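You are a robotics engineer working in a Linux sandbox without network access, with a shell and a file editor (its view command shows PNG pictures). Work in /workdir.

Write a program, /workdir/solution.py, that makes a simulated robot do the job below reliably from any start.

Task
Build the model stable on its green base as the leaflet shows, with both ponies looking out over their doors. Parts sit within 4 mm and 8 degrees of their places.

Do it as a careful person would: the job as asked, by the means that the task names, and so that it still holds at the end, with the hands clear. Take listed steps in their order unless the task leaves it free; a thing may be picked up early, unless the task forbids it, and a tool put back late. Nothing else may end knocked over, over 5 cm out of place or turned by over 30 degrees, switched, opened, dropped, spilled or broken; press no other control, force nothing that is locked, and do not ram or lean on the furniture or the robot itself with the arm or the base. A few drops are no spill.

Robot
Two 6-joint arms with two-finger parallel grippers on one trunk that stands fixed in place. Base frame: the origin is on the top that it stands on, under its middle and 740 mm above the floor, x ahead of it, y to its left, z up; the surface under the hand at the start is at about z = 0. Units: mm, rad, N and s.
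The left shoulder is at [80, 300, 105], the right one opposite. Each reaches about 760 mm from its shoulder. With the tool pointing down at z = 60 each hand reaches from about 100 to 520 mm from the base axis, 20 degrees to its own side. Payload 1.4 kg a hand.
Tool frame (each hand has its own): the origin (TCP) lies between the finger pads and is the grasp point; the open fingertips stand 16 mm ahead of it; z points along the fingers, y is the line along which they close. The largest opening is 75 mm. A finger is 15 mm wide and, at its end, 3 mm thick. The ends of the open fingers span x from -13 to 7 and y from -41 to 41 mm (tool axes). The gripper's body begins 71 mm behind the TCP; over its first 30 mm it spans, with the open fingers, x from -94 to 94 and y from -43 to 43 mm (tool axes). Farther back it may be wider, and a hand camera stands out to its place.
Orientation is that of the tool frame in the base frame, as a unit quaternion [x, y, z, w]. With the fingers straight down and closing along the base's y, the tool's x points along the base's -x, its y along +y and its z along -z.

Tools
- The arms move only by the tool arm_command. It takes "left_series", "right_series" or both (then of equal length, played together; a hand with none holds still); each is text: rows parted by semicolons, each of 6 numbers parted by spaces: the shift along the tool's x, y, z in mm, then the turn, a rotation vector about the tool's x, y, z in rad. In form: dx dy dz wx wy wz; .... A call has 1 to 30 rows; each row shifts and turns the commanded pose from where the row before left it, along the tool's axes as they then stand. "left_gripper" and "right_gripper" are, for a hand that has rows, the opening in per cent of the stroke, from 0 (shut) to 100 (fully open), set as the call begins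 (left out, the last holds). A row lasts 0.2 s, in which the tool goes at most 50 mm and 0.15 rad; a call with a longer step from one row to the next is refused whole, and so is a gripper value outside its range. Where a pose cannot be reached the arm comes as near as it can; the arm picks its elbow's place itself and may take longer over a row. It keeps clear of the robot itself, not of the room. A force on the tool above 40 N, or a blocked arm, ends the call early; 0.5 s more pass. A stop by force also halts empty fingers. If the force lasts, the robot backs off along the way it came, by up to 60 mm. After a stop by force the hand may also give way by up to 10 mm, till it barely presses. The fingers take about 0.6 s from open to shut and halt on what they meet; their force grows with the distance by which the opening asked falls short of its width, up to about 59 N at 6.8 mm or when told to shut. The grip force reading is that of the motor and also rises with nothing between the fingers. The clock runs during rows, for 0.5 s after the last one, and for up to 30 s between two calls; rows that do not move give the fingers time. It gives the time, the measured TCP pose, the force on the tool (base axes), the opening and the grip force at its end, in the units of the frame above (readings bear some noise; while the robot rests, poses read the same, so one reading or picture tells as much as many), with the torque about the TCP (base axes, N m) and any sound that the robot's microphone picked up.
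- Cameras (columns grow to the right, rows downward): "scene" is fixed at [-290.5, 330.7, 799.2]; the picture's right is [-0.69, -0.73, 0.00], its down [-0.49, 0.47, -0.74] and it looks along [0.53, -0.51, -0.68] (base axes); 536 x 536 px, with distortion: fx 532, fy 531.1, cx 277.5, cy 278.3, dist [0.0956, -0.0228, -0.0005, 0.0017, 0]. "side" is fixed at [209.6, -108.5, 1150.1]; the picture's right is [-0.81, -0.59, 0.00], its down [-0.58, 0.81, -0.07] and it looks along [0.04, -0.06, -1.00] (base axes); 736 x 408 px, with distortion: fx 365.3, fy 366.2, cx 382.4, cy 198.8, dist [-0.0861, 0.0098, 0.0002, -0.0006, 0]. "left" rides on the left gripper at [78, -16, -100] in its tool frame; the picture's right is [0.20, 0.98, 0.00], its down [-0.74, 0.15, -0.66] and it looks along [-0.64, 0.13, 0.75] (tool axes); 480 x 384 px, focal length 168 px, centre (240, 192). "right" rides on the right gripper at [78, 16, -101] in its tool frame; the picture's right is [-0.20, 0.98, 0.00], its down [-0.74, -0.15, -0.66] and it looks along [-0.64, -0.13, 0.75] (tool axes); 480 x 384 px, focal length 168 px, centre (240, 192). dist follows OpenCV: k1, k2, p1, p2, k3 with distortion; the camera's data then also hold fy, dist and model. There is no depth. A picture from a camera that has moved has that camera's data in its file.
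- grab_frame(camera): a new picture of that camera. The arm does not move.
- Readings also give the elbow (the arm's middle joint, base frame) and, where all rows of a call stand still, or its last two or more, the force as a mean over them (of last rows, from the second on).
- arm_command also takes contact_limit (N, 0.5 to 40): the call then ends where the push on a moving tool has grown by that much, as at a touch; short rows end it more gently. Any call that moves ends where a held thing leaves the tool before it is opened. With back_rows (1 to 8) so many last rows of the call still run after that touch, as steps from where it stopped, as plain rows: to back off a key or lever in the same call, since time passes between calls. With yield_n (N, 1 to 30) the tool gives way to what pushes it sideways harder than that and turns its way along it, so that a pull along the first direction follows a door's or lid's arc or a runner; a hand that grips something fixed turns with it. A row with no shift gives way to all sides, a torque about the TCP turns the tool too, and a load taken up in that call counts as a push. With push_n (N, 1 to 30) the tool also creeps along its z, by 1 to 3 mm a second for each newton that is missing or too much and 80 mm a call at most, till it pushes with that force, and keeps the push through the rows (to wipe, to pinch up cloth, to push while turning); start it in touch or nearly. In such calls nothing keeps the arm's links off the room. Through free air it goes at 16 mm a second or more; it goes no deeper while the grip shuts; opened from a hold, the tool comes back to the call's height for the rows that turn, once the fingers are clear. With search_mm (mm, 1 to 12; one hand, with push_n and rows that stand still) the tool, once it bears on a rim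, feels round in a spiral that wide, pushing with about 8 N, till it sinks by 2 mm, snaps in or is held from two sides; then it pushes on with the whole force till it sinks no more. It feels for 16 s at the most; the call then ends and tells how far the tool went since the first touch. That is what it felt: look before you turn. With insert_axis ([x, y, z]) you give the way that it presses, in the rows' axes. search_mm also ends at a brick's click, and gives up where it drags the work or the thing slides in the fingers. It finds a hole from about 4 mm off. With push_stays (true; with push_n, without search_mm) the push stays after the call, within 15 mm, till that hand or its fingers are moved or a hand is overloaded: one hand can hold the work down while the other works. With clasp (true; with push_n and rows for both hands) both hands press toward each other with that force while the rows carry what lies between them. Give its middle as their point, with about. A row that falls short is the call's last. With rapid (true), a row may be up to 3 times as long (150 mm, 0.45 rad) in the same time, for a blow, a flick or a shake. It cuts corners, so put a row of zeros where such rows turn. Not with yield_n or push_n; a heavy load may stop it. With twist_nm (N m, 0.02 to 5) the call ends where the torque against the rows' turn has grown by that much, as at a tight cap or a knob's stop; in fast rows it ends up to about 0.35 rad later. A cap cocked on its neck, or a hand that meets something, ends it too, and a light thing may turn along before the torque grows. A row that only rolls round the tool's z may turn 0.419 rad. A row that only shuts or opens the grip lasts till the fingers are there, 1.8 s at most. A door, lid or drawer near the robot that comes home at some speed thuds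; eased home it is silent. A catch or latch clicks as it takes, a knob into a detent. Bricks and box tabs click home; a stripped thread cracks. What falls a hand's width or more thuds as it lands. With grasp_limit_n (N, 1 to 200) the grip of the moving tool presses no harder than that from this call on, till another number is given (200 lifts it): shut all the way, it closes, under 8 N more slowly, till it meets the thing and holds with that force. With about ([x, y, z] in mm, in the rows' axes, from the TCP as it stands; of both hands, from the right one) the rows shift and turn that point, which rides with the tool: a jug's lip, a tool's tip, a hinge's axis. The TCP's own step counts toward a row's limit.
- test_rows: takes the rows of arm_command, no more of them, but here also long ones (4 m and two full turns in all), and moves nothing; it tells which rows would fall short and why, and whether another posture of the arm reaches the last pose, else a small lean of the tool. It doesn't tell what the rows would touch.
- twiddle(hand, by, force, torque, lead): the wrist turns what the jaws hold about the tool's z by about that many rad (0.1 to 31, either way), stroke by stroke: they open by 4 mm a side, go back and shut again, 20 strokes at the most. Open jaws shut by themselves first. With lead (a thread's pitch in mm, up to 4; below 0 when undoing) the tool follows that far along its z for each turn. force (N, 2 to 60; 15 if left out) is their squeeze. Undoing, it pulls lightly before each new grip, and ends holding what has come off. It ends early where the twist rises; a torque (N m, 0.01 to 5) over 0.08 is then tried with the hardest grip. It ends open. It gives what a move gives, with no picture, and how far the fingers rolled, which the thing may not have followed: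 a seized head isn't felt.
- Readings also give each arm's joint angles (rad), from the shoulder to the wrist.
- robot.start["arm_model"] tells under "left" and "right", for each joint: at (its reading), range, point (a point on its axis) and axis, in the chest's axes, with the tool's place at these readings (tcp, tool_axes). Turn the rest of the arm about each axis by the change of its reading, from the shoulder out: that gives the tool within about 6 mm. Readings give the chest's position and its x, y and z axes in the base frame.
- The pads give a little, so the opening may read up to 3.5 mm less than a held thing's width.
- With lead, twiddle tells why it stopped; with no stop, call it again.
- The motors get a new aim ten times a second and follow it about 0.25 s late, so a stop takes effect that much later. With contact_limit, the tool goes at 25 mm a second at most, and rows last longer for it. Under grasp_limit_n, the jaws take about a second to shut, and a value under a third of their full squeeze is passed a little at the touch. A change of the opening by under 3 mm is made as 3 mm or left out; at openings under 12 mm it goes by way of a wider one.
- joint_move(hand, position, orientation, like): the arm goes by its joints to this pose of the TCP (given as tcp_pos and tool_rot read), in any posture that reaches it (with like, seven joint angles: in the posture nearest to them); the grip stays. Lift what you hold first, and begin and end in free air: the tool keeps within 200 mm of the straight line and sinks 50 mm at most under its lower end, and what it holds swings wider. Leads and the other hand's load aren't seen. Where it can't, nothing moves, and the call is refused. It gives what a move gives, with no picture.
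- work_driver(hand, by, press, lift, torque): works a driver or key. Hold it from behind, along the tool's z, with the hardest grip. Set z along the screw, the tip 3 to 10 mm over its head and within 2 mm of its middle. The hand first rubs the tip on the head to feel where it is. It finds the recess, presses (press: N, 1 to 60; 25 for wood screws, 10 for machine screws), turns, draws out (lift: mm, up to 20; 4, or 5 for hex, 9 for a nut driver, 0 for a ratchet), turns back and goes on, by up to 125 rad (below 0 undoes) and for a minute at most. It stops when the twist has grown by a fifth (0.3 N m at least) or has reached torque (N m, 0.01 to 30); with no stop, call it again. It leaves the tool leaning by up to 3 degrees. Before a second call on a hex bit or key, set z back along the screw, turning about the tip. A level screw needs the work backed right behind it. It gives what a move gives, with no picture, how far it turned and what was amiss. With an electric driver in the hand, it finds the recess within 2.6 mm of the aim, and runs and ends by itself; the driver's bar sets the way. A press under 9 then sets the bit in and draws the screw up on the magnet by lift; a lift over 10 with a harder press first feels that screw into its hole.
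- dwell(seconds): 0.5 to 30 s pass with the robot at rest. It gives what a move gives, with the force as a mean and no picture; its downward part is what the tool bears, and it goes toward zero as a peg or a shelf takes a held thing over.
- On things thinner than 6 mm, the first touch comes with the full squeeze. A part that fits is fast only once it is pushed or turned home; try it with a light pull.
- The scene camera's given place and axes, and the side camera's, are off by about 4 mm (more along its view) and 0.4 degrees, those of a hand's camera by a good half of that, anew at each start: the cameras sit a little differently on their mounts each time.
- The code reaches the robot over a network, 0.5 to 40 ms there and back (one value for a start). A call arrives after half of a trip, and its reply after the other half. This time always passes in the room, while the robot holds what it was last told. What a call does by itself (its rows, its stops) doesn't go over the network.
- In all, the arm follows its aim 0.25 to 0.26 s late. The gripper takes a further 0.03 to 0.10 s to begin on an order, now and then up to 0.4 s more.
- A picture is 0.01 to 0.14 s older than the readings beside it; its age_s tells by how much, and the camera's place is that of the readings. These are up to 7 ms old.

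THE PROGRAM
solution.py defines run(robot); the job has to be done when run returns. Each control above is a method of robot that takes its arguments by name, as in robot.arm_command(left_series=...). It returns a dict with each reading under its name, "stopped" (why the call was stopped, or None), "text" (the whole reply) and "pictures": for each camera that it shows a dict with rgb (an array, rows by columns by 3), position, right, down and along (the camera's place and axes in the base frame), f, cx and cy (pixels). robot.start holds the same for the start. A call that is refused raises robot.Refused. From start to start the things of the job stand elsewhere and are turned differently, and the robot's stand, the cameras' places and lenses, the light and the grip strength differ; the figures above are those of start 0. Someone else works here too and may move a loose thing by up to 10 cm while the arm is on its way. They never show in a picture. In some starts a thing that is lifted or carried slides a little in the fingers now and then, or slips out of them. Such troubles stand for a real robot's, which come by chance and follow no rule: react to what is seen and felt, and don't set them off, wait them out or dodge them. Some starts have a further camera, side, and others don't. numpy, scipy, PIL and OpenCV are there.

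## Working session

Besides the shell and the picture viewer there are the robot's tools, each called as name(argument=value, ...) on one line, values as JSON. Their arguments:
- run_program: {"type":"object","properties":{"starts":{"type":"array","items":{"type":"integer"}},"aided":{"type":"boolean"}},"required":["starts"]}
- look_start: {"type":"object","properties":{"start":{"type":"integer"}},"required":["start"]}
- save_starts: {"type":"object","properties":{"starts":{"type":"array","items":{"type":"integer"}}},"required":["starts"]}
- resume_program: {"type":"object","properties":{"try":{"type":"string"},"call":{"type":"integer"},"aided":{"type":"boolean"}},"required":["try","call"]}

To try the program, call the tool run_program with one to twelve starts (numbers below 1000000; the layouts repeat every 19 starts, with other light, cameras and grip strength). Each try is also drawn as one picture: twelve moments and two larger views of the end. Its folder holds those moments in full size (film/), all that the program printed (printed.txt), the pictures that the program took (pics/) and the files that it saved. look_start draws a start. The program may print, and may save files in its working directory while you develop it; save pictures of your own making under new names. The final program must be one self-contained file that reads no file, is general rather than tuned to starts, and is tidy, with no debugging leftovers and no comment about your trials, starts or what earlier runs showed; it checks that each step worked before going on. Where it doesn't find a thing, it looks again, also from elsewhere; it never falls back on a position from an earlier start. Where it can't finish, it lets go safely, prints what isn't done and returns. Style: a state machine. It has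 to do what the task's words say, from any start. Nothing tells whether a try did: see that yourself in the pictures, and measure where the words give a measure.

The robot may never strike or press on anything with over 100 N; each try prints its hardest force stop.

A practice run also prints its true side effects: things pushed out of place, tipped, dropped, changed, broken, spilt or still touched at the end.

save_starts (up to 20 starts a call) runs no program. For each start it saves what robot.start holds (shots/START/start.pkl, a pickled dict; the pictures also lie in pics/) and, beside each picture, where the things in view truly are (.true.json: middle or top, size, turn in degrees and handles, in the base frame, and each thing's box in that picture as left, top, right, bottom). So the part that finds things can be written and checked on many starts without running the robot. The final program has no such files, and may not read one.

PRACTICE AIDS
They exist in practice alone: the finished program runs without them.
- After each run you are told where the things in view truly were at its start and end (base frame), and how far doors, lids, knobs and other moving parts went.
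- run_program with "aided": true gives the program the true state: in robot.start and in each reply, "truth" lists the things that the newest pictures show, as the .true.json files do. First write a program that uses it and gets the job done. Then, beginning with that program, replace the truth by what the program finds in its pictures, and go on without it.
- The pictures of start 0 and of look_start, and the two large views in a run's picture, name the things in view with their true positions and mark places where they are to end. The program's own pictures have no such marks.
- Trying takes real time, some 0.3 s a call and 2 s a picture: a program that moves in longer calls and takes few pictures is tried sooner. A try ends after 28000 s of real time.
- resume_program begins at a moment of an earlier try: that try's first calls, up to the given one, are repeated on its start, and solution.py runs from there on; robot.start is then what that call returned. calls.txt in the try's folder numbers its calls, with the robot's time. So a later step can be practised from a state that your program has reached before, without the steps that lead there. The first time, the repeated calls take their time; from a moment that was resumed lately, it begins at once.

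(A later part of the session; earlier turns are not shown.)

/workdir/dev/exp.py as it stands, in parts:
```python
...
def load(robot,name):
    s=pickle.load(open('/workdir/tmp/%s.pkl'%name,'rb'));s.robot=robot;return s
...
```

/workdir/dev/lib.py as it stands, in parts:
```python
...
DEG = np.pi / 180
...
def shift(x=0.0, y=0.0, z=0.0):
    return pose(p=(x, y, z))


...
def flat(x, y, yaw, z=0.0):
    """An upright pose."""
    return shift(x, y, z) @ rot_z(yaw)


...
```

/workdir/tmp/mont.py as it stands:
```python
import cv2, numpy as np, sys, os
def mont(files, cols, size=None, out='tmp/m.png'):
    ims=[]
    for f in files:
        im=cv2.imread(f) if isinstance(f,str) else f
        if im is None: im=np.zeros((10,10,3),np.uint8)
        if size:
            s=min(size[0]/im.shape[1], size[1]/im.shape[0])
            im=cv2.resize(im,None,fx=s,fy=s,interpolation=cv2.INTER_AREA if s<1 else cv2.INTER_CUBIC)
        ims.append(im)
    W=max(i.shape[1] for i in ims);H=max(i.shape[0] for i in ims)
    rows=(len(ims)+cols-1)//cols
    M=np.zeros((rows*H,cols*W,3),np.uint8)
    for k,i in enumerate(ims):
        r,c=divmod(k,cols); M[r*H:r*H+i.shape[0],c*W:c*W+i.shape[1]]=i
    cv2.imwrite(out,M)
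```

run_program(starts=[0,1,2,3,4,5,6,8,9])

```text
start 0: the program ran to its end; ended at 41 s after 34 calls; force stops 0; side effects: none; picture: runs/014_start0/film.png
truly, at the start (base frame, mm): stable base middle [253.0, -212.0, 8.0], turned 2.0 degrees; grooved post middle [440.0, 147.0, 64.0], turned -87.0 degrees; grooved post middle [443.0, 100.0, 64.0], turned -87.0 degrees; grooved post middle [446.0, 52.0, 64.0], turned -87.0 degrees; grooved post middle [448.0, 4.0, 64.0], turned -87.0 degrees; grooved post middle [451.0, -44.0, 64.0], turned -87.0 degrees; grooved post middle [454.0, -92.0, 64.0], turned -87.0 degrees; red wall middle [263.0, 182.0, 55.0], turned -9.0 degrees; red wall middle [257.0, 143.0, 55.0], turned -9.0 degrees; red wall middle [250.0, 105.0, 55.0], turned -9.0 degrees; red wall middle [244.0, 66.0, 55.0], turned -9.0 degrees; stall divider middle [238.0, 28.0, 55.0], turned -9.0 degrees; green half door middle [231.0, -11.0, 33.0], turned -9.0 degrees; green half door middle [225.0, -49.0, 33.0], turned -9.0 degrees; brown pony middle [75.0, -598.0, 39.0], turned 6.0 degrees; grey pony middle [120.0, -403.0, 39.0], turned 29.0 degrees
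truly, at the end (base frame, mm): stable base middle [253.0, -212.0, 8.0], turned 2.0 degrees; grooved post middle [440.0, 147.0, 64.0], turned -87.0 degrees; grooved post middle [443.0, 100.0, 64.0], turned -87.0 degrees; grooved post middle [446.0, 52.0, 64.0], turned -87.0 degrees; grooved post middle [448.0, 4.0, 64.0], turned -87.0 degrees; grooved post middle [451.0, -44.0, 64.0], turned -87.0 degrees; grooved post middle [454.0, -92.0, 64.0], turned -87.0 degrees; red wall middle [263.0, 182.0, 55.0], turned -9.0 degrees; red wall middle [257.0, 143.0, 55.0], turned -9.0 degrees; red wall middle [250.0, 105.0, 55.0], turned -9.0 degrees; red wall middle [244.0, 66.0, 55.0], turned -9.0 degrees; stall divider middle [238.0, 28.0, 55.0], turned -9.0 degrees; green half door middle [231.0, -11.0, 33.0], turned -9.0 degrees; green half door middle [225.0, -49.0, 33.0], turned -9.0 degrees; brown pony middle [75.0, -598.0, 39.0], turned 6.0 degrees; grey pony middle [120.0, -403.0, 39.0], turned 29.0 degrees

start 1: the program ran to its end; ended at 41 s after 34 calls; force stops 0; side effects: none; picture: runs/014_start1/film.png
truly, at the start (base frame, mm): stable base middle [279.0, -263.0, 8.0], turned -160.0 degrees; grooved post middle [427.0, 248.0, 64.0], turned -97.0 degrees; grooved post middle [420.0, 201.0, 64.0], turned -97.0 degrees; grooved post middle [414.0, 153.0, 64.0], turned -97.0 degrees; grooved post middle [408.0, 106.0, 64.0], turned -97.0 degrees; grooved post middle [402.0, 58.0, 64.0], turned -97.0 degrees; grooved post middle [396.0, 10.0, 64.0], turned -97.0 degrees; red wall middle [287.0, 186.0, 55.0], turned -9.0 degrees; red wall middle [281.0, 147.0, 55.0], turned -9.0 degrees; red wall middle [275.0, 109.0, 55.0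], turned -9.0 degrees; red wall middle [270.0, 70.0, 55.0], turned -9.0 degrees; stall divider middle [264.0, 31.0, 55.0], turned -9.0 degrees; green half door middle [258.0, -7.0, 33.0], turned -9.0 degrees; green half door middle [252.0, -46.0, 33.0], turned -9.0 degrees; brown pony middle [240.0, -471.0, 39.0], turned 30.0 degrees; grey pony middle [290.0, -578.0, 39.0], turned 31.0 degrees
truly, at the end (base frame, mm): stable base middle [279.0, -263.0, 8.0], turned -160.0 degrees; grooved post middle [427.0, 248.0, 64.0], turned -97.0 degrees; grooved post middle [420.0, 201.0, 64.0], turned -97.0 degrees; grooved post middle [414.0, 153.0, 64.0], turned -97.0 degrees; grooved post middle [408.0, 106.0, 64.0], turned -97.0 degrees; grooved post middle [402.0, 58.0, 64.0], turned -97.0 degrees; grooved post middle [396.0, 10.0, 64.0], turned -97.0 degrees; red wall middle [287.0, 186.0, 55.0], turned -9.0 degrees; red wall middle [281.0, 147.0, 55.0], turned -9.0 degrees; red wall middle [275.0, 109.0, 55.0], turned -9.0 degrees; red wall middle [270.0, 70.0, 55.0], turned -9.0 degrees; stall divider middle [264.0, 31.0, 55.0], turned -9.0 degrees; green half door middle [258.0, -7.0, 33.0], turned -9.0 degrees; green half door middle [252.0, -46.0, 33.0], turned -9.0 degrees; brown pony middle [240.0, -471.0, 39.0], turned 30.0 degrees; grey pony middle [290.0, -578.0, 39.0], turned 31.0 degrees

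start 2: the program ran to its end; ended at 46 s after 34 calls; force stops 0; side effects: none; picture: runs/014_start2/film.png
truly, at the start (base frame, mm): stable base middle [320.0, 210.0, 8.0], turned -176.0 degrees; grooved post middle [436.0, 710.0, 64.0], turned -94.0 degrees; grooved post middle [433.0, 662.0, 64.0], turned -94.0 degrees; grooved post middle [429.0, 614.0, 64.0], turned -94.0 degrees; grooved post middle [425.0, 566.0, 64.0], turned -94.0 degrees; grooved post middle [422.0, 518.0, 64.0], turned -94.0 degrees; grooved post middle [418.0, 471.0, 64.0], turned -94.0 degrees; red wall middle [212.0, 676.0, 55.0], turned 12.0 degrees; red wall middle [221.0, 638.0, 55.0], turned 12.0 degrees; red wall middle [229.0, 599.0, 55.0], turned 12.0 degrees; red wall middle [237.0, 561.0, 55.0], turned 12.0 degrees; stall divider middle [245.0, 523.0, 55.0], turned 12.0 degrees; green half door middle [253.0, 485.0, 33.0], turned 12.0 degrees; green half door middle [261.0, 447.0, 33.0], turned 12.0 degrees; brown pony middle [119.0, -109.0, 39.0], turned -122.0 degrees; grey pony middle [112.0, 44.0, 39.0], turned 35.0 degrees
truly, at the end (base frame, mm): stable base middle [320.0, 210.0, 8.0], turned -176.0 degrees; grooved post middle [436.0, 710.0, 64.0], turned -94.0 degrees; grooved post middle [433.0, 662.0, 64.0], turned -94.0 degrees; grooved post middle [429.0, 614.0, 64.0], turned -94.0 degrees; grooved post middle [425.0, 566.0, 64.0], turned -94.0 degrees; grooved post middle [422.0, 518.0, 64.0], turned -94.0 degrees; grooved post middle [418.0, 471.0, 64.0], turned -94.0 degrees; red wall middle [212.0, 676.0, 55.0], turned 12.0 degrees; red wall middle [221.0, 638.0, 55.0], turned 12.0 degrees; red wall middle [229.0, 599.0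, 55.0], turned 12.0 degrees; red wall middle [237.0, 561.0, 55.0], turned 12.0 degrees; stall divider middle [245.0, 523.0, 55.0], turned 12.0 degrees; green half door middle [253.0, 485.0, 33.0], turned 12.0 degrees; green half door middle [261.0, 447.0, 33.0], turned 12.0 degrees; brown pony middle [119.0, -109.0, 39.0], turned -122.0 degrees; grey pony middle [112.0, 44.0, 39.0], turned 35.0 degrees

start 3: the program ran to its end; ended at 41 s after 34 calls; force stops 0; side effects: none; picture: runs/014_start3/film.png
truly, at the start (base frame, mm): stable base middle [360.0, -158.0, 8.0], turned 177.0 degrees; grooved post middle [474.0, 296.0, 64.0], turned -100.0 degrees; grooved post middle [465.0, 249.0, 64.0], turned -100.0 degrees; grooved post middle [457.0, 202.0, 64.0], turned -100.0 degrees; grooved post middle [448.0, 155.0, 64.0], turned -100.0 degrees; grooved post middle [440.0, 107.0, 64.0], turned -100.0 degrees; grooved post middle [431.0, 60.0, 64.0], turned -100.0 degrees; red wall middle [277.0, 276.0, 55.0], turned -16.0 degrees; red wall middle [266.0, 238.0, 55.0], turned -16.0 degrees; red wall middle [254.0, 201.0, 55.0], turned -16.0 degrees; red wall middle [243.0, 163.0, 55.0], turned -16.0 degrees; stall divider middle [232.0, 126.0, 55.0], turned -16.0 degrees; green half door middle [221.0, 89.0, 33.0], turned -16.0 degrees; green half door middle [210.0, 51.0, 33.0], turned -16.0 degrees; brown pony middle [321.0, -427.0, 39.0], turned -6.0 degrees; grey pony middle [193.0, -544.0, 39.0], turned -74.0 degrees
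truly, at the end (base frame, mm): stable base middle [360.0, -158.0, 8.0], turned 177.0 degrees; grooved post middle [474.0, 296.0, 64.0], turned -100.0 degrees; grooved post middle [465.0, 249.0, 64.0], turned -100.0 degrees; grooved post middle [457.0, 202.0, 64.0], turned -100.0 degrees; grooved post middle [448.0, 155.0, 64.0], turned -100.0 degrees; grooved post middle [440.0, 107.0, 64.0], turned -100.0 degrees; grooved post middle [431.0, 60.0, 64.0], turned -100.0 degrees; red wall middle [277.0, 276.0, 55.0], turned -16.0 degrees; red wall middle [266.0, 238.0, 55.0], turned -16.0 degrees; red wall middle [254.0, 201.0, 55.0], turned -16.0 degrees; red wall middle [243.0, 163.0, 55.0], turned -16.0 degrees; stall divider middle [232.0, 126.0, 55.0], turned -16.0 degrees; green half door middle [221.0, 89.0, 33.0], turned -16.0 degrees; green half door middle [210.0, 51.0, 33.0], turned -16.0 degrees; brown pony middle [321.0, -427.0, 39.0], turned -6.0 degrees; grey pony middle [193.0, -544.0, 39.0], turned -74.0 degrees

start 4: the program ran to its end; ended at 41 s after 34 calls; force stops 0; side effects: none; picture: runs/014_start4/film.png
truly, at the start (base frame, mm): stable base middle [282.0, -316.0, 8.0], turned 13.0 degrees; grooved post middle [377.0, 129.0, 64.0], turned -91.0 degrees; grooved post middle [376.0, 81.0, 64.0], turned -91.0 degrees; grooved post middle [375.0, 33.0, 64.0], turned -91.0 degrees; grooved post middle [375.0, -15.0, 64.0], turned -91.0 degrees; grooved post middle [374.0, -63.0, 64.0], turned -91.0 degrees; grooved post middle [373.0, -111.0, 64.0], turned -91.0 degrees; red wall middle [176.0, 81.0, 55.0], turned 22.0 degrees; red wall middle [190.0, 45.0, 55.0], turned 22.0 degrees; red wall middle [205.0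, 9.0, 55.0], turned 22.0 degrees; red wall middle [220.0, -27.0, 55.0], turned 22.0 degrees; stall divider middle [234.0, -63.0, 55.0], turned 22.0 degrees; green half door middle [249.0, -99.0, 33.0], turned 22.0 degrees; green half door middle [264.0, -135.0, 33.0], turned 22.0 degrees; brown pony middle [128.0, -533.0, 39.0], turned -57.0 degrees; grey pony middle [189.0, -669.0, 39.0], turned -105.0 degrees
truly, at the end (base frame, mm): stable base middle [282.0, -316.0, 8.0], turned 13.0 degrees; grooved post middle [377.0, 129.0, 64.0], turned -91.0 degrees; grooved post middle [376.0, 81.0, 64.0], turned -91.0 degrees; grooved post middle [375.0, 33.0, 64.0], turned -91.0 degrees; grooved post middle [375.0, -15.0, 64.0], turned -91.0 degrees; grooved post middle [374.0, -63.0, 64.0], turned -91.0 degrees; grooved post middle [373.0, -111.0, 64.0], turned -91.0 degrees; red wall middle [176.0, 81.0, 55.0], turned 22.0 degrees; red wall middle [190.0, 45.0, 55.0], turned 22.0 degrees; red wall middle [205.0, 9.0, 55.0], turned 22.0 degrees; red wall middle [220.0, -27.0, 55.0], turned 22.0 degrees; stall divider middle [234.0, -63.0, 55.0], turned 22.0 degrees; green half door middle [249.0, -99.0, 33.0], turned 22.0 degrees; green half door middle [264.0, -135.0, 33.0], turned 22.0 degrees; brown pony middle [128.0, -533.0, 39.0], turned -57.0 degrees; grey pony middle [189.0, -669.0, 39.0], turned -105.0 degrees

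start 5: the program ran to its end; ended at 45 s after 34 calls; force stops 0; side effects: none; picture: runs/014_start5/film.png
truly, at the start (base frame, mm): stable base middle [269.0, 246.0, 8.0], turned -89.0 degrees; grooved post middle [487.0, 667.0, 64.0], turned -104.0 degrees; grooved post middle [475.0, 621.0, 64.0], turned -104.0 degrees; grooved post middle [463.0, 574.0, 64.0], turned -104.0 degrees; grooved post middle [451.0, 528.0, 64.0], turned -104.0 degrees; grooved post middle [439.0, 481.0, 64.0], turned -104.0 degrees; grooved post middle [427.0, 435.0, 64.0], turned -104.0 degrees; red wall middle [159.0, 683.0, 55.0], turned 32.0 degrees; red wall middle [180.0, 650.0, 55.0], turned 32.0 degrees; red wall middle [197.0, 621.0, 55.0], turned 32.0 degrees; red wall middle [222.0, 584.0, 55.0], turned 32.0 degrees; stall divider middle [243.0, 551.0, 55.0], turned 32.0 degrees; green half door middle [264.0, 518.0, 33.0], turned 32.0 degrees; green half door middle [285.0, 486.0, 33.0], turned 32.0 degrees; brown pony middle [163.0, 67.0, 39.0], turned 176.0 degrees; grey pony middle [342.0, 3.0, 39.0], turned -166.0 degrees
truly, at the end (base frame, mm): stable base middle [269.0, 246.0, 8.0], turned -89.0 degrees; grooved post middle [487.0, 667.0, 64.0], turned -104.0 degrees; grooved post middle [475.0, 621.0, 64.0], turned -104.0 degrees; grooved post middle [463.0, 574.0, 64.0], turned -104.0 degrees; grooved post middle [451.0, 528.0, 64.0], turned -104.0 degrees; grooved post middle [439.0, 481.0, 64.0], turned -104.0 degrees; grooved post middle [427.0, 435.0, 64.0], turned -104.0 degrees; red wall middle [159.0, 683.0, 55.0], turned 32.0 degrees; red wall middle [180.0, 650.0, 55.0], turned 32.0 degrees; red wall middle [197.0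, 621.0, 55.0], turned 32.0 degrees; red wall middle [222.0, 584.0, 55.0], turned 32.0 degrees; stall divider middle [243.0, 551.0, 55.0], turned 32.0 degrees; green half door middle [264.0, 518.0, 33.0], turned 32.0 degrees; green half door middle [285.0, 486.0, 33.0], turned 32.0 degrees; brown pony middle [163.0, 67.0, 39.0], turned 176.0 degrees; grey pony middle [342.0, 3.0, 39.0], turned -166.0 degrees

start 6: the program ran to its end; ended at 42 s after 34 calls; force stops 0; side effects: none; picture: runs/014_start6/film.png
truly, at the start (base frame, mm): stable base middle [291.0, -253.0, 8.0], turned -89.0 degrees; grooved post middle [407.0, 237.0, 64.0], turned -80.0 degrees; grooved post middle [415.0, 189.0, 64.0], turned -80.0 degrees; grooved post middle [423.0, 142.0, 64.0], turned -80.0 degrees; grooved post middle [431.0, 95.0, 64.0], turned -80.0 degrees; grooved post middle [439.0, 47.0, 64.0], turned -80.0 degrees; grooved post middle [447.0, 0.0, 64.0], turned -80.0 degrees; red wall middle [260.0, 180.0, 55.0], turned -3.0 degrees; red wall middle [258.0, 141.0, 55.0], turned -3.0 degrees; red wall middle [255.0, 102.0, 55.0], turned -3.0 degrees; red wall middle [253.0, 63.0, 55.0], turned -3.0 degrees; stall divider middle [251.0, 24.0, 55.0], turned -3.0 degrees; green half door middle [249.0, -15.0, 33.0], turned -3.0 degrees; green half door middle [246.0, -54.0, 33.0], turned -3.0 degrees; brown pony middle [190.0, -448.0, 39.0], turned -78.0 degrees; grey pony middle [301.0, -583.0, 39.0], turned 142.0 degrees
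truly, at the end (base frame, mm): stable base middle [291.0, -253.0, 8.0], turned -89.0 degrees; grooved post middle [407.0, 237.0, 64.0], turned -80.0 degrees; grooved post middle [415.0, 189.0, 64.0], turned -80.0 degrees; grooved post middle [423.0, 142.0, 64.0], turned -80.0 degrees; grooved post middle [431.0, 95.0, 64.0], turned -80.0 degrees; grooved post middle [439.0, 47.0, 64.0], turned -80.0 degrees; grooved post middle [447.0, 0.0, 64.0], turned -80.0 degrees; red wall middle [260.0, 180.0, 55.0], turned -3.0 degrees; red wall middle [258.0, 141.0, 55.0], turned -3.0 degrees; red wall middle [255.0, 102.0, 55.0], turned -3.0 degrees; red wall middle [253.0, 63.0, 55.0], turned -3.0 degrees; stall divider middle [251.0, 24.0, 55.0], turned -3.0 degrees; green half door middle [249.0, -15.0, 33.0], turned -3.0 degrees; green half door middle [246.0, -54.0, 33.0], turned -3.0 degrees; brown pony middle [190.0, -448.0, 39.0], turned -78.0 degrees; grey pony middle [301.0, -583.0, 39.0], turned 142.0 degrees

start 8: the program ran to its end; ended at 45 s after 34 calls; force stops 0; side effects: none; picture: runs/014_start8/film.png
truly, at the start (base frame, mm): stable base middle [279.0, 204.0, 8.0], turned -86.0 degrees; grooved post middle [328.0, 670.0, 64.0], turned -86.0 degrees; grooved post middle [331.0, 622.0, 64.0], turned -86.0 degrees; grooved post middle [334.0, 574.0, 64.0], turned -86.0 degrees; grooved post middle [337.0, 526.0, 64.0], turned -86.0 degrees; grooved post middle [340.0, 478.0, 64.0], turned -86.0 degrees; grooved post middle [343.0, 430.0, 64.0], turned -86.0 degrees; red wall middle [170.0, 623.0, 55.0], turned 13.0 degrees; red wall middle [179.0, 585.0, 55.0], turned 13.0 degrees; red wall middle [188.0, 547.0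, 55.0], turned 13.0 degrees; red wall middle [196.0, 509.0, 55.0], turned 13.0 degrees; stall divider middle [205.0, 471.0, 55.0], turned 13.0 degrees; green half door middle [214.0, 433.0, 33.0], turned 13.0 degrees; green half door middle [223.0, 395.0, 33.0], turned 13.0 degrees; brown pony middle [333.0, -12.0, 39.0], turned -135.0 degrees; grey pony middle [83.0, 105.0, 39.0], turned 176.0 degrees
truly, at the end (base frame, mm): stable base middle [279.0, 204.0, 8.0], turned -86.0 degrees; grooved post middle [328.0, 670.0, 64.0], turned -86.0 degrees; grooved post middle [331.0, 622.0, 64.0], turned -86.0 degrees; grooved post middle [334.0, 574.0, 64.0], turned -86.0 degrees; grooved post middle [337.0, 526.0, 64.0], turned -86.0 degrees; grooved post middle [340.0, 478.0, 64.0], turned -86.0 degrees; grooved post middle [343.0, 430.0, 64.0], turned -86.0 degrees; red wall middle [170.0, 623.0, 55.0], turned 13.0 degrees; red wall middle [179.0, 585.0, 55.0], turned 13.0 degrees; red wall middle [188.0, 547.0, 55.0], turned 13.0 degrees; red wall middle [196.0, 509.0, 55.0], turned 13.0 degrees; stall divider middle [205.0, 471.0, 55.0], turned 13.0 degrees; green half door middle [214.0, 433.0, 33.0], turned 13.0 degrees; green half door middle [223.0, 395.0, 33.0], turned 13.0 degrees; brown pony middle [333.0, -12.0, 39.0], turned -135.0 degrees; grey pony middle [83.0, 105.0, 39.0], turned 176.0 degrees

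start 9: the program ran to its end; ended at 41 s after 34 calls; force stops 0; side effects: none; picture: runs/014_start9/film.png
truly, at the start (base frame, mm): stable base middle [321.0, -255.0, 8.0], turned 178.0 degrees; grooved post middle [363.0, 157.0, 64.0], turned -66.0 degrees; grooved post middle [382.0, 113.0, 64.0], turned -66.0 degrees; grooved post middle [402.0, 69.0, 64.0], turned -66.0 degrees; grooved post middle [422.0, 25.0, 64.0], turned -66.0 degrees; grooved post middle [442.0, -18.0, 64.0], turned -66.0 degrees; grooved post middle [461.0, -62.0, 64.0], turned -66.0 degrees; red wall middle [138.0, 128.0, 55.0], turned 12.0 degrees; red wall middle [146.0, 90.0, 55.0], turned 12.0 degrees; red wall middle [154.0, 52.0, 55.0], turned 12.0 degrees; red wall middle [162.0, 14.0, 55.0], turned 12.0 degrees; stall divider middle [170.0, -25.0, 55.0], turned 12.0 degrees; green half door middle [178.0, -63.0, 33.0], turned 12.0 degrees; green half door middle [186.0, -101.0, 33.0], turned 12.0 degrees; brown pony middle [150.0, -437.0, 39.0], turned 101.0 degrees; grey pony middle [225.0, -553.0, 39.0], turned -62.0 degrees
truly, at the end (base frame, mm): stable base middle [321.0, -255.0, 8.0], turned 178.0 degrees; grooved post middle [363.0, 157.0, 64.0], turned -66.0 degrees; grooved post middle [382.0, 113.0, 64.0], turned -66.0 degrees; grooved post middle [402.0, 69.0, 64.0], turned -66.0 degrees; grooved post middle [422.0, 25.0, 64.0], turned -66.0 degrees; grooved post middle [442.0, -18.0, 64.0], turned -66.0 degrees; grooved post middle [461.0, -62.0, 64.0], turned -66.0 degrees; red wall middle [138.0, 128.0, 55.0], turned 12.0 degrees; red wall middle [146.0, 90.0, 55.0], turned 12.0 degrees; red wall middle [154.0, 52.0,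 55.0], turned 12.0 degrees; red wall middle [162.0, 14.0, 55.0], turned 12.0 degrees; stall divider middle [170.0, -25.0, 55.0], turned 12.0 degrees; green half door middle [178.0, -63.0, 33.0], turned 12.0 degrees; green half door middle [186.0, -101.0, 33.0], turned 12.0 degrees; brown pony middle [150.0, -437.0, 39.0], turned 101.0 degrees; grey pony middle [225.0, -553.0, 39.0], turned -62.0 degrees
```

run_program(starts=[10,11,12,13,14,16,17,18])

```text
start 10: the program ran to its end; ended at 41 s after 34 calls; force stops 0; side effects: none; picture: runs/015_start10/film.png
truly, at the start (base frame, mm): stable base middle [332.0, -263.0, 8.0], turned 88.0 degrees; grooved post middle [479.0, 190.0, 64.0], turned -107.0 degrees; grooved post middle [466.0, 144.0, 64.0], turned -107.0 degrees; grooved post middle [452.0, 98.0, 64.0], turned -107.0 degrees; grooved post middle [438.0, 52.0, 64.0], turned -107.0 degrees; grooved post middle [424.0, 6.0, 64.0], turned -107.0 degrees; grooved post middle [410.0, -40.0, 64.0], turned -107.0 degrees; red wall middle [253.0, 192.0, 55.0], turned 7.0 degrees; red wall middle [258.0, 154.0, 55.0], turned 7.0 degrees; red wall middle [262.0, 115.0, 55.0], turned 7.0 degrees; red wall middle [267.0, 76.0, 55.0], turned 7.0 degrees; stall divider middle [271.0, 37.0, 55.0], turned 7.0 degrees; green half door middle [276.0, -1.0, 33.0], turned 7.0 degrees; green half door middle [280.0, -40.0, 33.0], turned 7.0 degrees; brown pony middle [208.0, -491.0, 39.0], turned -25.0 degrees; grey pony middle [349.0, -654.0, 39.0], turned 37.0 degrees
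truly, at the end (base frame, mm): stable base middle [332.0, -263.0, 8.0], turned 88.0 degrees; grooved post middle [479.0, 190.0, 64.0], turned -107.0 degrees; grooved post middle [466.0, 144.0, 64.0], turned -107.0 degrees; grooved post middle [452.0, 98.0, 64.0], turned -107.0 degrees; grooved post middle [438.0, 52.0, 64.0], turned -107.0 degrees; grooved post middle [424.0, 6.0, 64.0], turned -107.0 degrees; grooved post middle [410.0, -40.0, 64.0], turned -107.0 degrees; red wall middle [253.0, 192.0, 55.0], turned 7.0 degrees; red wall middle [258.0, 154.0, 55.0], turned 7.0 degrees; red wall middle [262.0, 115.0, 55.0], turned 7.0 degrees; red wall middle [267.0, 76.0, 55.0], turned 7.0 degrees; stall divider middle [271.0, 37.0, 55.0], turned 7.0 degrees; green half door middle [276.0, -1.0, 33.0], turned 7.0 degrees; green half door middle [280.0, -40.0, 33.0], turned 7.0 degrees; brown pony middle [208.0, -491.0, 39.0], turned -25.0 degrees; grey pony middle [349.0, -654.0, 39.0], turned 37.0 degrees

start 11: the program ran to its end; ended at 41 s after 34 calls; force stops 0; side effects: none; picture: runs/015_start11/film.png
truly, at the start (base frame, mm): stable base middle [306.0, -240.0, 8.0], turned -179.0 degrees; grooved post middle [473.0, 195.0, 64.0], turned -91.0 degrees; grooved post middle [472.0, 147.0, 64.0], turned -91.0 degrees; grooved post middle [471.0, 99.0, 64.0], turned -91.0 degrees; grooved post middle [469.0, 51.0, 64.0], turned -91.0 degrees; grooved post middle [468.0, 3.0, 64.0], turned -91.0 degrees; grooved post middle [467.0, -45.0, 64.0], turned -91.0 degrees; red wall middle [263.0, 221.0, 55.0], turned 8.0 degrees; red wall middle [269.0, 182.0, 55.0], turned 8.0 degrees; red wall middle [274.0, 143.0, 55.0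], turned 8.0 degrees; red wall middle [279.0, 105.0, 55.0], turned 8.0 degrees; stall divider middle [284.0, 66.0, 55.0], turned 8.0 degrees; green half door middle [290.0, 27.0, 33.0], turned 8.0 degrees; green half door middle [295.0, -11.0, 33.0], turned 8.0 degrees; brown pony middle [494.0, -263.0, 39.0], turned 90.0 degrees; grey pony middle [201.0, -511.0, 39.0], turned 173.0 degrees
truly, at the end (base frame, mm): stable base middle [306.0, -240.0, 8.0], turned -179.0 degrees; grooved post middle [473.0, 195.0, 64.0], turned -91.0 degrees; grooved post middle [472.0, 147.0, 64.0], turned -91.0 degrees; grooved post middle [471.0, 99.0, 64.0], turned -91.0 degrees; grooved post middle [469.0, 51.0, 64.0], turned -91.0 degrees; grooved post middle [468.0, 3.0, 64.0], turned -91.0 degrees; grooved post middle [467.0, -45.0, 64.0], turned -91.0 degrees; red wall middle [263.0, 221.0, 55.0], turned 8.0 degrees; red wall middle [269.0, 182.0, 55.0], turned 8.0 degrees; red wall middle [274.0, 143.0, 55.0], turned 8.0 degrees; red wall middle [279.0, 105.0, 55.0], turned 8.0 degrees; stall divider middle [284.0, 66.0, 55.0], turned 8.0 degrees; green half door middle [290.0, 27.0, 33.0], turned 8.0 degrees; green half door middle [295.0, -11.0, 33.0], turned 8.0 degrees; brown pony middle [494.0, -263.0, 39.0], turned 90.0 degrees; grey pony middle [201.0, -511.0, 39.0], turned 173.0 degrees

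start 12: the program ran to its end; ended at 40 s after 34 calls; force stops 0; side effects: none; picture: runs/015_start12/film.png
truly, at the start (base frame, mm): stable base middle [271.0, -263.0, 8.0], turned 11.0 degrees; grooved post middle [449.0, 172.0, 64.0], turned -94.0 degrees; grooved post middle [446.0, 124.0, 64.0], turned -94.0 degrees; grooved post middle [443.0, 76.0, 64.0], turned -94.0 degrees; grooved post middle [439.0, 29.0, 64.0], turned -94.0 degrees; grooved post middle [436.0, -19.0, 64.0], turned -94.0 degrees; grooved post middle [433.0, -67.0, 64.0], turned -94.0 degrees; red wall middle [205.0, 143.0, 55.0], turned 19.0 degrees; red wall middle [218.0, 106.0, 55.0], turned 19.0 degrees; red wall middle [231.0, 70.0, 55.0], turned 19.0 degrees; red wall middle [244.0, 33.0, 55.0], turned 19.0 degrees; stall divider middle [256.0, -4.0, 55.0], turned 19.0 degrees; green half door middle [269.0, -41.0, 33.0], turned 19.0 degrees; green half door middle [282.0, -78.0, 33.0], turned 19.0 degrees; brown pony middle [475.0, -288.0, 39.0], turned 3.0 degrees; grey pony middle [271.0, -548.0, 39.0], turned -122.0 degrees
truly, at the end (base frame, mm): stable base middle [271.0, -263.0, 8.0], turned 11.0 degrees; grooved post middle [449.0, 172.0, 64.0], turned -94.0 degrees; grooved post middle [446.0, 124.0, 64.0], turned -94.0 degrees; grooved post middle [443.0, 76.0, 64.0], turned -94.0 degrees; grooved post middle [439.0, 29.0, 64.0], turned -94.0 degrees; grooved post middle [436.0, -19.0, 64.0], turned -94.0 degrees; grooved post middle [433.0, -67.0, 64.0], turned -94.0 degrees; red wall middle [205.0, 143.0, 55.0], turned 19.0 degrees; red wall middle [218.0, 106.0, 55.0], turned 19.0 degrees; red wall middle [231.0, 70.0, 55.0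], turned 19.0 degrees; red wall middle [244.0, 33.0, 55.0], turned 19.0 degrees; stall divider middle [256.0, -4.0, 55.0], turned 19.0 degrees; green half door middle [269.0, -41.0, 33.0], turned 19.0 degrees; green half door middle [282.0, -78.0, 33.0], turned 19.0 degrees; brown pony middle [475.0, -288.0, 39.0], turned 3.0 degrees; grey pony middle [271.0, -548.0, 39.0], turned -122.0 degrees

start 13: the program ran to its end; ended at 41 s after 34 calls; force stops 0; side effects: none; picture: runs/015_start13/film.png
truly, at the start (base frame, mm): stable base middle [314.0, -250.0, 8.0], turned -98.0 degrees; grooved post middle [445.0, 211.0, 64.0], turned -93.0 degrees; grooved post middle [442.0, 163.0, 64.0], turned -93.0 degrees; grooved post middle [439.0, 115.0, 64.0], turned -93.0 degrees; grooved post middle [436.0, 68.0, 64.0], turned -93.0 degrees; grooved post middle [434.0, 20.0, 64.0], turned -93.0 degrees; grooved post middle [431.0, -28.0, 64.0], turned -93.0 degrees; red wall middle [290.0, 162.0, 55.0], turned 1.0 degrees; red wall middle [291.0, 123.0, 55.0], turned 1.0 degrees; red wall middle [292.0, 84.0, 55.0], turned 1.0 degrees; red wall middle [293.0, 45.0, 55.0], turned 1.0 degrees; stall divider middle [294.0, 6.0, 55.0], turned 1.0 degrees; green half door middle [294.0, -33.0, 33.0], turned 1.0 degrees; green half door middle [295.0, -72.0, 33.0], turned 1.0 degrees; brown pony middle [291.0, -513.0, 39.0], turned -81.0 degrees; grey pony middle [109.0, -469.0, 39.0], turned -79.0 degrees
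truly, at the end (base frame, mm): stable base middle [314.0, -250.0, 8.0], turned -98.0 degrees; grooved post middle [445.0, 211.0, 64.0], turned -93.0 degrees; grooved post middle [442.0, 163.0, 64.0], turned -93.0 degrees; grooved post middle [439.0, 115.0, 64.0], turned -93.0 degrees; grooved post middle [436.0, 68.0, 64.0], turned -93.0 degrees; grooved post middle [434.0, 20.0, 64.0], turned -93.0 degrees; grooved post middle [431.0, -28.0, 64.0], turned -93.0 degrees; red wall middle [290.0, 162.0, 55.0], turned 1.0 degrees; red wall middle [291.0, 123.0, 55.0], turned 1.0 degrees; red wall middle [292.0, 84.0, 55.0], turned 1.0 degrees; red wall middle [293.0, 45.0, 55.0], turned 1.0 degrees; stall divider middle [294.0, 6.0, 55.0], turned 1.0 degrees; green half door middle [294.0, -33.0, 33.0], turned 1.0 degrees; green half door middle [295.0, -72.0, 33.0], turned 1.0 degrees; brown pony middle [291.0, -513.0, 39.0], turned -81.0 degrees; grey pony middle [109.0, -469.0, 39.0], turned -79.0 degrees

start 14: the program ran to its end; ended at 44 s after 34 calls; force stops 0; side effects: none; picture: runs/015_start14/film.png
truly, at the start (base frame, mm): stable base middle [349.0, 221.0, 8.0], turned -170.0 degrees; grooved post middle [402.0, 660.0, 64.0], turned -88.0 degrees; grooved post middle [404.0, 612.0, 64.0], turned -88.0 degrees; grooved post middle [406.0, 564.0, 64.0], turned -88.0 degrees; grooved post middle [407.0, 516.0, 64.0], turned -88.0 degrees; grooved post middle [409.0, 468.0, 64.0], turned -88.0 degrees; grooved post middle [411.0, 420.0, 64.0], turned -88.0 degrees; red wall middle [206.0, 686.0, 55.0], turned 22.0 degrees; red wall middle [221.0, 650.0, 55.0], turned 22.0 degrees; red wall middle [235.0, 614.0, 55.0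], turned 22.0 degrees; red wall middle [250.0, 578.0, 55.0], turned 22.0 degrees; stall divider middle [264.0, 541.0, 55.0], turned 22.0 degrees; green half door middle [279.0, 505.0, 33.0], turned 22.0 degrees; green half door middle [293.0, 469.0, 33.0], turned 22.0 degrees; brown pony middle [173.0, -130.0, 39.0], turned 126.0 degrees; grey pony middle [158.0, -22.0, 39.0], turned -179.0 degrees
truly, at the end (base frame, mm): stable base middle [349.0, 221.0, 8.0], turned -170.0 degrees; grooved post middle [402.0, 660.0, 64.0], turned -88.0 degrees; grooved post middle [404.0, 612.0, 64.0], turned -88.0 degrees; grooved post middle [406.0, 564.0, 64.0], turned -88.0 degrees; grooved post middle [407.0, 516.0, 64.0], turned -88.0 degrees; grooved post middle [409.0, 468.0, 64.0], turned -88.0 degrees; grooved post middle [411.0, 420.0, 64.0], turned -88.0 degrees; red wall middle [206.0, 686.0, 55.0], turned 22.0 degrees; red wall middle [221.0, 650.0, 55.0], turned 22.0 degrees; red wall middle [235.0, 614.0, 55.0], turned 22.0 degrees; red wall middle [250.0, 578.0, 55.0], turned 22.0 degrees; stall divider middle [264.0, 541.0, 55.0], turned 22.0 degrees; green half door middle [279.0, 505.0, 33.0], turned 22.0 degrees; green half door middle [293.0, 469.0, 33.0], turned 22.0 degrees; brown pony middle [173.0, -130.0, 39.0], turned 126.0 degrees; grey pony middle [158.0, -22.0, 39.0], turned -179.0 degrees

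start 16: the program ran to its end; ended at 40 s after 34 calls; force stops 0; side effects: none; picture: runs/015_start16/film.png
truly, at the start (base frame, mm): stable base middle [353.0, -239.0, 8.0], turned -180.0 degrees; grooved post middle [397.0, 190.0, 64.0], turned -81.0 degrees; grooved post middle [404.0, 142.0, 64.0], turned -81.0 degrees; grooved post middle [412.0, 95.0, 64.0], turned -81.0 degrees; grooved post middle [420.0, 48.0, 64.0], turned -81.0 degrees; grooved post middle [428.0, 0.0, 64.0], turned -81.0 degrees; grooved post middle [436.0, -47.0, 64.0], turned -81.0 degrees; red wall middle [280.0, 156.0, 55.0], turned -9.0 degrees; red wall middle [274.0, 118.0, 55.0], turned -9.0 degrees; red wall middle [268.0, 79.0, 55.0], turned -9.0 degrees; red wall middle [262.0, 41.0, 55.0], turned -9.0 degrees; stall divider middle [256.0, 2.0, 55.0], turned -9.0 degrees; green half door middle [250.0, -37.0, 33.0], turned -9.0 degrees; green half door middle [244.0, -75.0, 33.0], turned -9.0 degrees; brown pony middle [221.0, -482.0, 39.0], turned -89.0 degrees; grey pony middle [162.0, -343.0, 39.0], turned 91.0 degrees
truly, at the end (base frame, mm): stable base middle [353.0, -239.0, 8.0], turned -180.0 degrees; grooved post middle [397.0, 190.0, 64.0], turned -81.0 degrees; grooved post middle [404.0, 142.0, 64.0], turned -81.0 degrees; grooved post middle [412.0, 95.0, 64.0], turned -81.0 degrees; grooved post middle [420.0, 48.0, 64.0], turned -81.0 degrees; grooved post middle [428.0, 0.0, 64.0], turned -81.0 degrees; grooved post middle [436.0, -47.0, 64.0], turned -81.0 degrees; red wall middle [280.0, 156.0, 55.0], turned -9.0 degrees; red wall middle [274.0, 118.0, 55.0], turned -9.0 degrees; red wall middle [268.0, 79.0, 55.0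], turned -9.0 degrees; red wall middle [262.0, 41.0, 55.0], turned -9.0 degrees; stall divider middle [256.0, 2.0, 55.0], turned -9.0 degrees; green half door middle [250.0, -37.0, 33.0], turned -9.0 degrees; green half door middle [244.0, -75.0, 33.0], turned -9.0 degrees; brown pony middle [221.0, -482.0, 39.0], turned -89.0 degrees; grey pony middle [162.0, -343.0, 39.0], turned 91.0 degrees

start 17: the program ran to its end; ended at 46 s after 34 calls; force stops 0; side effects: none; picture: runs/015_start17/film.png
truly, at the start (base frame, mm): stable base middle [309.0, 169.0, 8.0], turned -170.0 degrees; grooved post middle [405.0, 681.0, 64.0], turned -84.0 degrees; grooved post middle [410.0, 633.0, 64.0], turned -84.0 degrees; grooved post middle [415.0, 585.0, 64.0], turned -84.0 degrees; grooved post middle [420.0, 537.0, 64.0], turned -84.0 degrees; grooved post middle [425.0, 490.0, 64.0], turned -84.0 degrees; grooved post middle [430.0, 442.0, 64.0], turned -84.0 degrees; red wall middle [163.0, 624.0, 55.0], turned 17.0 degrees; red wall middle [174.0, 587.0, 55.0], turned 17.0 degrees; red wall middle [186.0, 549.0, 55.0], turned 17.0 degrees; red wall middle [197.0, 512.0, 55.0], turned 17.0 degrees; stall divider middle [208.0, 475.0, 55.0], turned 17.0 degrees; green half door middle [220.0, 437.0, 33.0], turned 17.0 degrees; green half door middle [231.0, 400.0, 33.0], turned 17.0 degrees; brown pony middle [170.0, -11.0, 39.0], turned -12.0 degrees; grey pony middle [102.0, 85.0, 39.0], turned -83.0 degrees
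truly, at the end (base frame, mm): stable base middle [309.0, 169.0, 8.0], turned -170.0 degrees; grooved post middle [405.0, 681.0, 64.0], turned -84.0 degrees; grooved post middle [410.0, 633.0, 64.0], turned -84.0 degrees; grooved post middle [415.0, 585.0, 64.0], turned -84.0 degrees; grooved post middle [420.0, 537.0, 64.0], turned -84.0 degrees; grooved post middle [425.0, 490.0, 64.0], turned -84.0 degrees; grooved post middle [430.0, 442.0, 64.0], turned -84.0 degrees; red wall middle [163.0, 624.0, 55.0], turned 17.0 degrees; red wall middle [174.0, 587.0, 55.0], turned 17.0 degrees; red wall middle [186.0, 549.0, 55.0], turned 17.0 degrees; red wall middle [197.0, 512.0, 55.0], turned 17.0 degrees; stall divider middle [208.0, 475.0, 55.0], turned 17.0 degrees; green half door middle [220.0, 437.0, 33.0], turned 17.0 degrees; green half door middle [231.0, 400.0, 33.0], turned 17.0 degrees; brown pony middle [170.0, -11.0, 39.0], turned -12.0 degrees; grey pony middle [102.0, 85.0, 39.0], turned -83.0 degrees

start 18: the program ran to its end; ended at 44 s after 34 calls; force stops 0; side effects: none; picture: runs/015_start18/film.png
truly, at the start (base frame, mm): stable base middle [292.0, 186.0, 8.0], turned 179.0 degrees; grooved post middle [313.0, 700.0, 64.0], turned -80.0 degrees; grooved post middle [322.0, 653.0, 64.0], turned -80.0 degrees; grooved post middle [330.0, 606.0, 64.0], turned -80.0 degrees; grooved post middle [339.0, 559.0, 64.0], turned -80.0 degrees; grooved post middle [348.0, 511.0, 64.0], turned -80.0 degrees; grooved post middle [356.0, 464.0, 64.0], turned -80.0 degrees; red wall middle [97.0, 632.0, 55.0], turned 21.0 degrees; red wall middle [111.0, 596.0, 55.0], turned 21.0 degrees; red wall middle [125.0, 559.0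, 55.0], turned 21.0 degrees; red wall middle [139.0, 523.0, 55.0], turned 21.0 degrees; stall divider middle [152.0, 486.0, 55.0], turned 21.0 degrees; green half door middle [166.0, 450.0, 33.0], turned 21.0 degrees; green half door middle [180.0, 413.0, 33.0], turned 21.0 degrees; brown pony middle [138.0, -6.0, 39.0], turned 146.0 degrees; grey pony middle [140.0, -212.0, 39.0], turned -120.0 degrees
truly, at the end (base frame, mm): stable base middle [292.0, 186.0, 8.0], turned 179.0 degrees; grooved post middle [313.0, 700.0, 64.0], turned -80.0 degrees; grooved post middle [322.0, 653.0, 64.0], turned -80.0 degrees; grooved post middle [330.0, 606.0, 64.0], turned -80.0 degrees; grooved post middle [339.0, 559.0, 64.0], turned -80.0 degrees; grooved post middle [348.0, 511.0, 64.0], turned -80.0 degrees; grooved post middle [356.0, 464.0, 64.0], turned -80.0 degrees; red wall middle [97.0, 632.0, 55.0], turned 21.0 degrees; red wall middle [111.0, 596.0, 55.0], turned 21.0 degrees; red wall middle [125.0, 559.0, 55.0], turned 21.0 degrees; red wall middle [139.0, 523.0, 55.0], turned 21.0 degrees; stall divider middle [152.0, 486.0, 55.0], turned 21.0 degrees; green half door middle [166.0, 450.0, 33.0], turned 21.0 degrees; green half door middle [180.0, 413.0, 33.0], turned 21.0 degrees; brown pony middle [138.0, -6.0, 39.0], turned 146.0 degrees; grey pony middle [140.0, -212.0, 39.0], turned -120.0 degrees
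```

```bash
cd /workdir; ls runs
```

```text
002_start0
003_start0
004_start0
005_start0
006_start3
007_start0
007_start3
008_start3
009_start3
010_start4
011_start4
012_start4
013_start7
014_start0
014_start1
014_start2
014_start3
014_start4
014_start5
014_start6
014_start8
014_start9
015_start10
015_start11
015_start12
015_start13
015_start14
015_start16
015_start17
015_start18
```

```bash
cd /workdir
cat > dev/truth.py <<'EOF'
# layout: base, first post, last post, divider, brown, grey
T={0:((253,-212,2),(440,147),(454,-92),(238,28,-9),(75,-598,6),(120,-403,29)),
1:((279,-263,-160),(427,248),(396,10),(264,31,-9),(240,-471,30),(290,-578,31)),
2:((320,210,-176),(436,710),(418,471),(245,523,12),(119,-109,-122),(112,44,35)),
3:((360,-158,177),(474,296),(431,60),(232,126,-16),(321,-427,-6),(193,-544,-74)),
4:((282,-316,13),(377,129),(373,-111),(234,-63,22),(128,-533,-57),(189,-669,-105)),
5:((269,246,-89),(487,667),(427,435),(243,551,32.5),(163,67,176),(342,3,-166)),
6:((291,-253,-89),(407,237),(447,0),(251,24,-3),(190,-448,-78),(301,-583,142)),
7:((412,-298,-92),(370,211),(352,-28),(200,-75,23),(249,-415,-117),(217,-259,-43)),
8:((279,204,-86),(328,670),(343,430),(205,471,13),(333,-12,-135),(83,105,176)),
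9:((321,-255,178),(363,157),(461,-62),(170,-25,12),(150,-437,101),(225,-553,-62)),
10:((332,-263,88),(479,190),(410,-40),(271,37,7),(208,-491,-25),(349,-654,37)),
11:((306,-240,-179),(473,195),(467,-45),(284,66,8),(494,-263,90),(201,-511,173)),
12:((271,-263,11),(449,172),(433,-67),(256,-4,19),(475,-288,3),(271,-548,-122)),
13:((314,-250,-98),(445,211),(431,-28),(294,6,1),(291,-513,-81),(109,-469,-79)),
14:((349,221,-170),(402,660),(411,420),(264,541,22),(173,-130,126),(158,-22,-179)),
16:((353,-239,-180),(397,190),(436,-47),(256,2,-9),(221,-482,-89),(162,-343,91)),
17:((309,169,-170),(405,681),(430,442),(208,475,17),(170,-11,-12),(102,85,-83)),
18:((292,186,179),(313,700),(356,464),(152,486,21),(138,-6,146),(140,-212,-120))}
from lib import *
def truth(n):
    b,p0,p1,d,br,gr=T[n%19];F=lambda v:flat(v[0],v[1],v[2]*DEG);p0,p1=np.array(p0),np.array(p1)
    return {'base':F(b),'post rack':flat(*(p0+p1)/2,np.arctan2(*(p1-p0)[::-1])),'panel rack':F(d)@shift(0,39),'brown pony':F(br)@shift(-6),'grey pony':F(gr)@shift(-6)}
EOF
python - <<'EOF'
import sys,pickle,glob;sys.path.insert(0,'tmp')
from mont import mont
import cv2
ims=[]
for n,i in ((7,16),(3,12),(5,5),(11,12),(18,6),(2,6)):
    L=pickle.load(open(glob.glob('runs/01[345]_start%d/survey.pkl'%n)[0],'rb'))
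    im=L[i][3]['rgb'][:280,:,::-1].copy();ims.append(cv2.resize(im,None,fx=1.35,fy=1.35,interpolation=cv2.INTER_CUBIC))
for n in (5,18,3):
    im=cv2.imread('shots/%d/pics/000_scene.png'%n);ims.append(cv2.resize(im,None,fx=378/im.shape[0],fy=378/im.shape[0],interpolation=cv2.INTER_AREA))
mont(ims,3)
EOF
```

```text
(no output)
```

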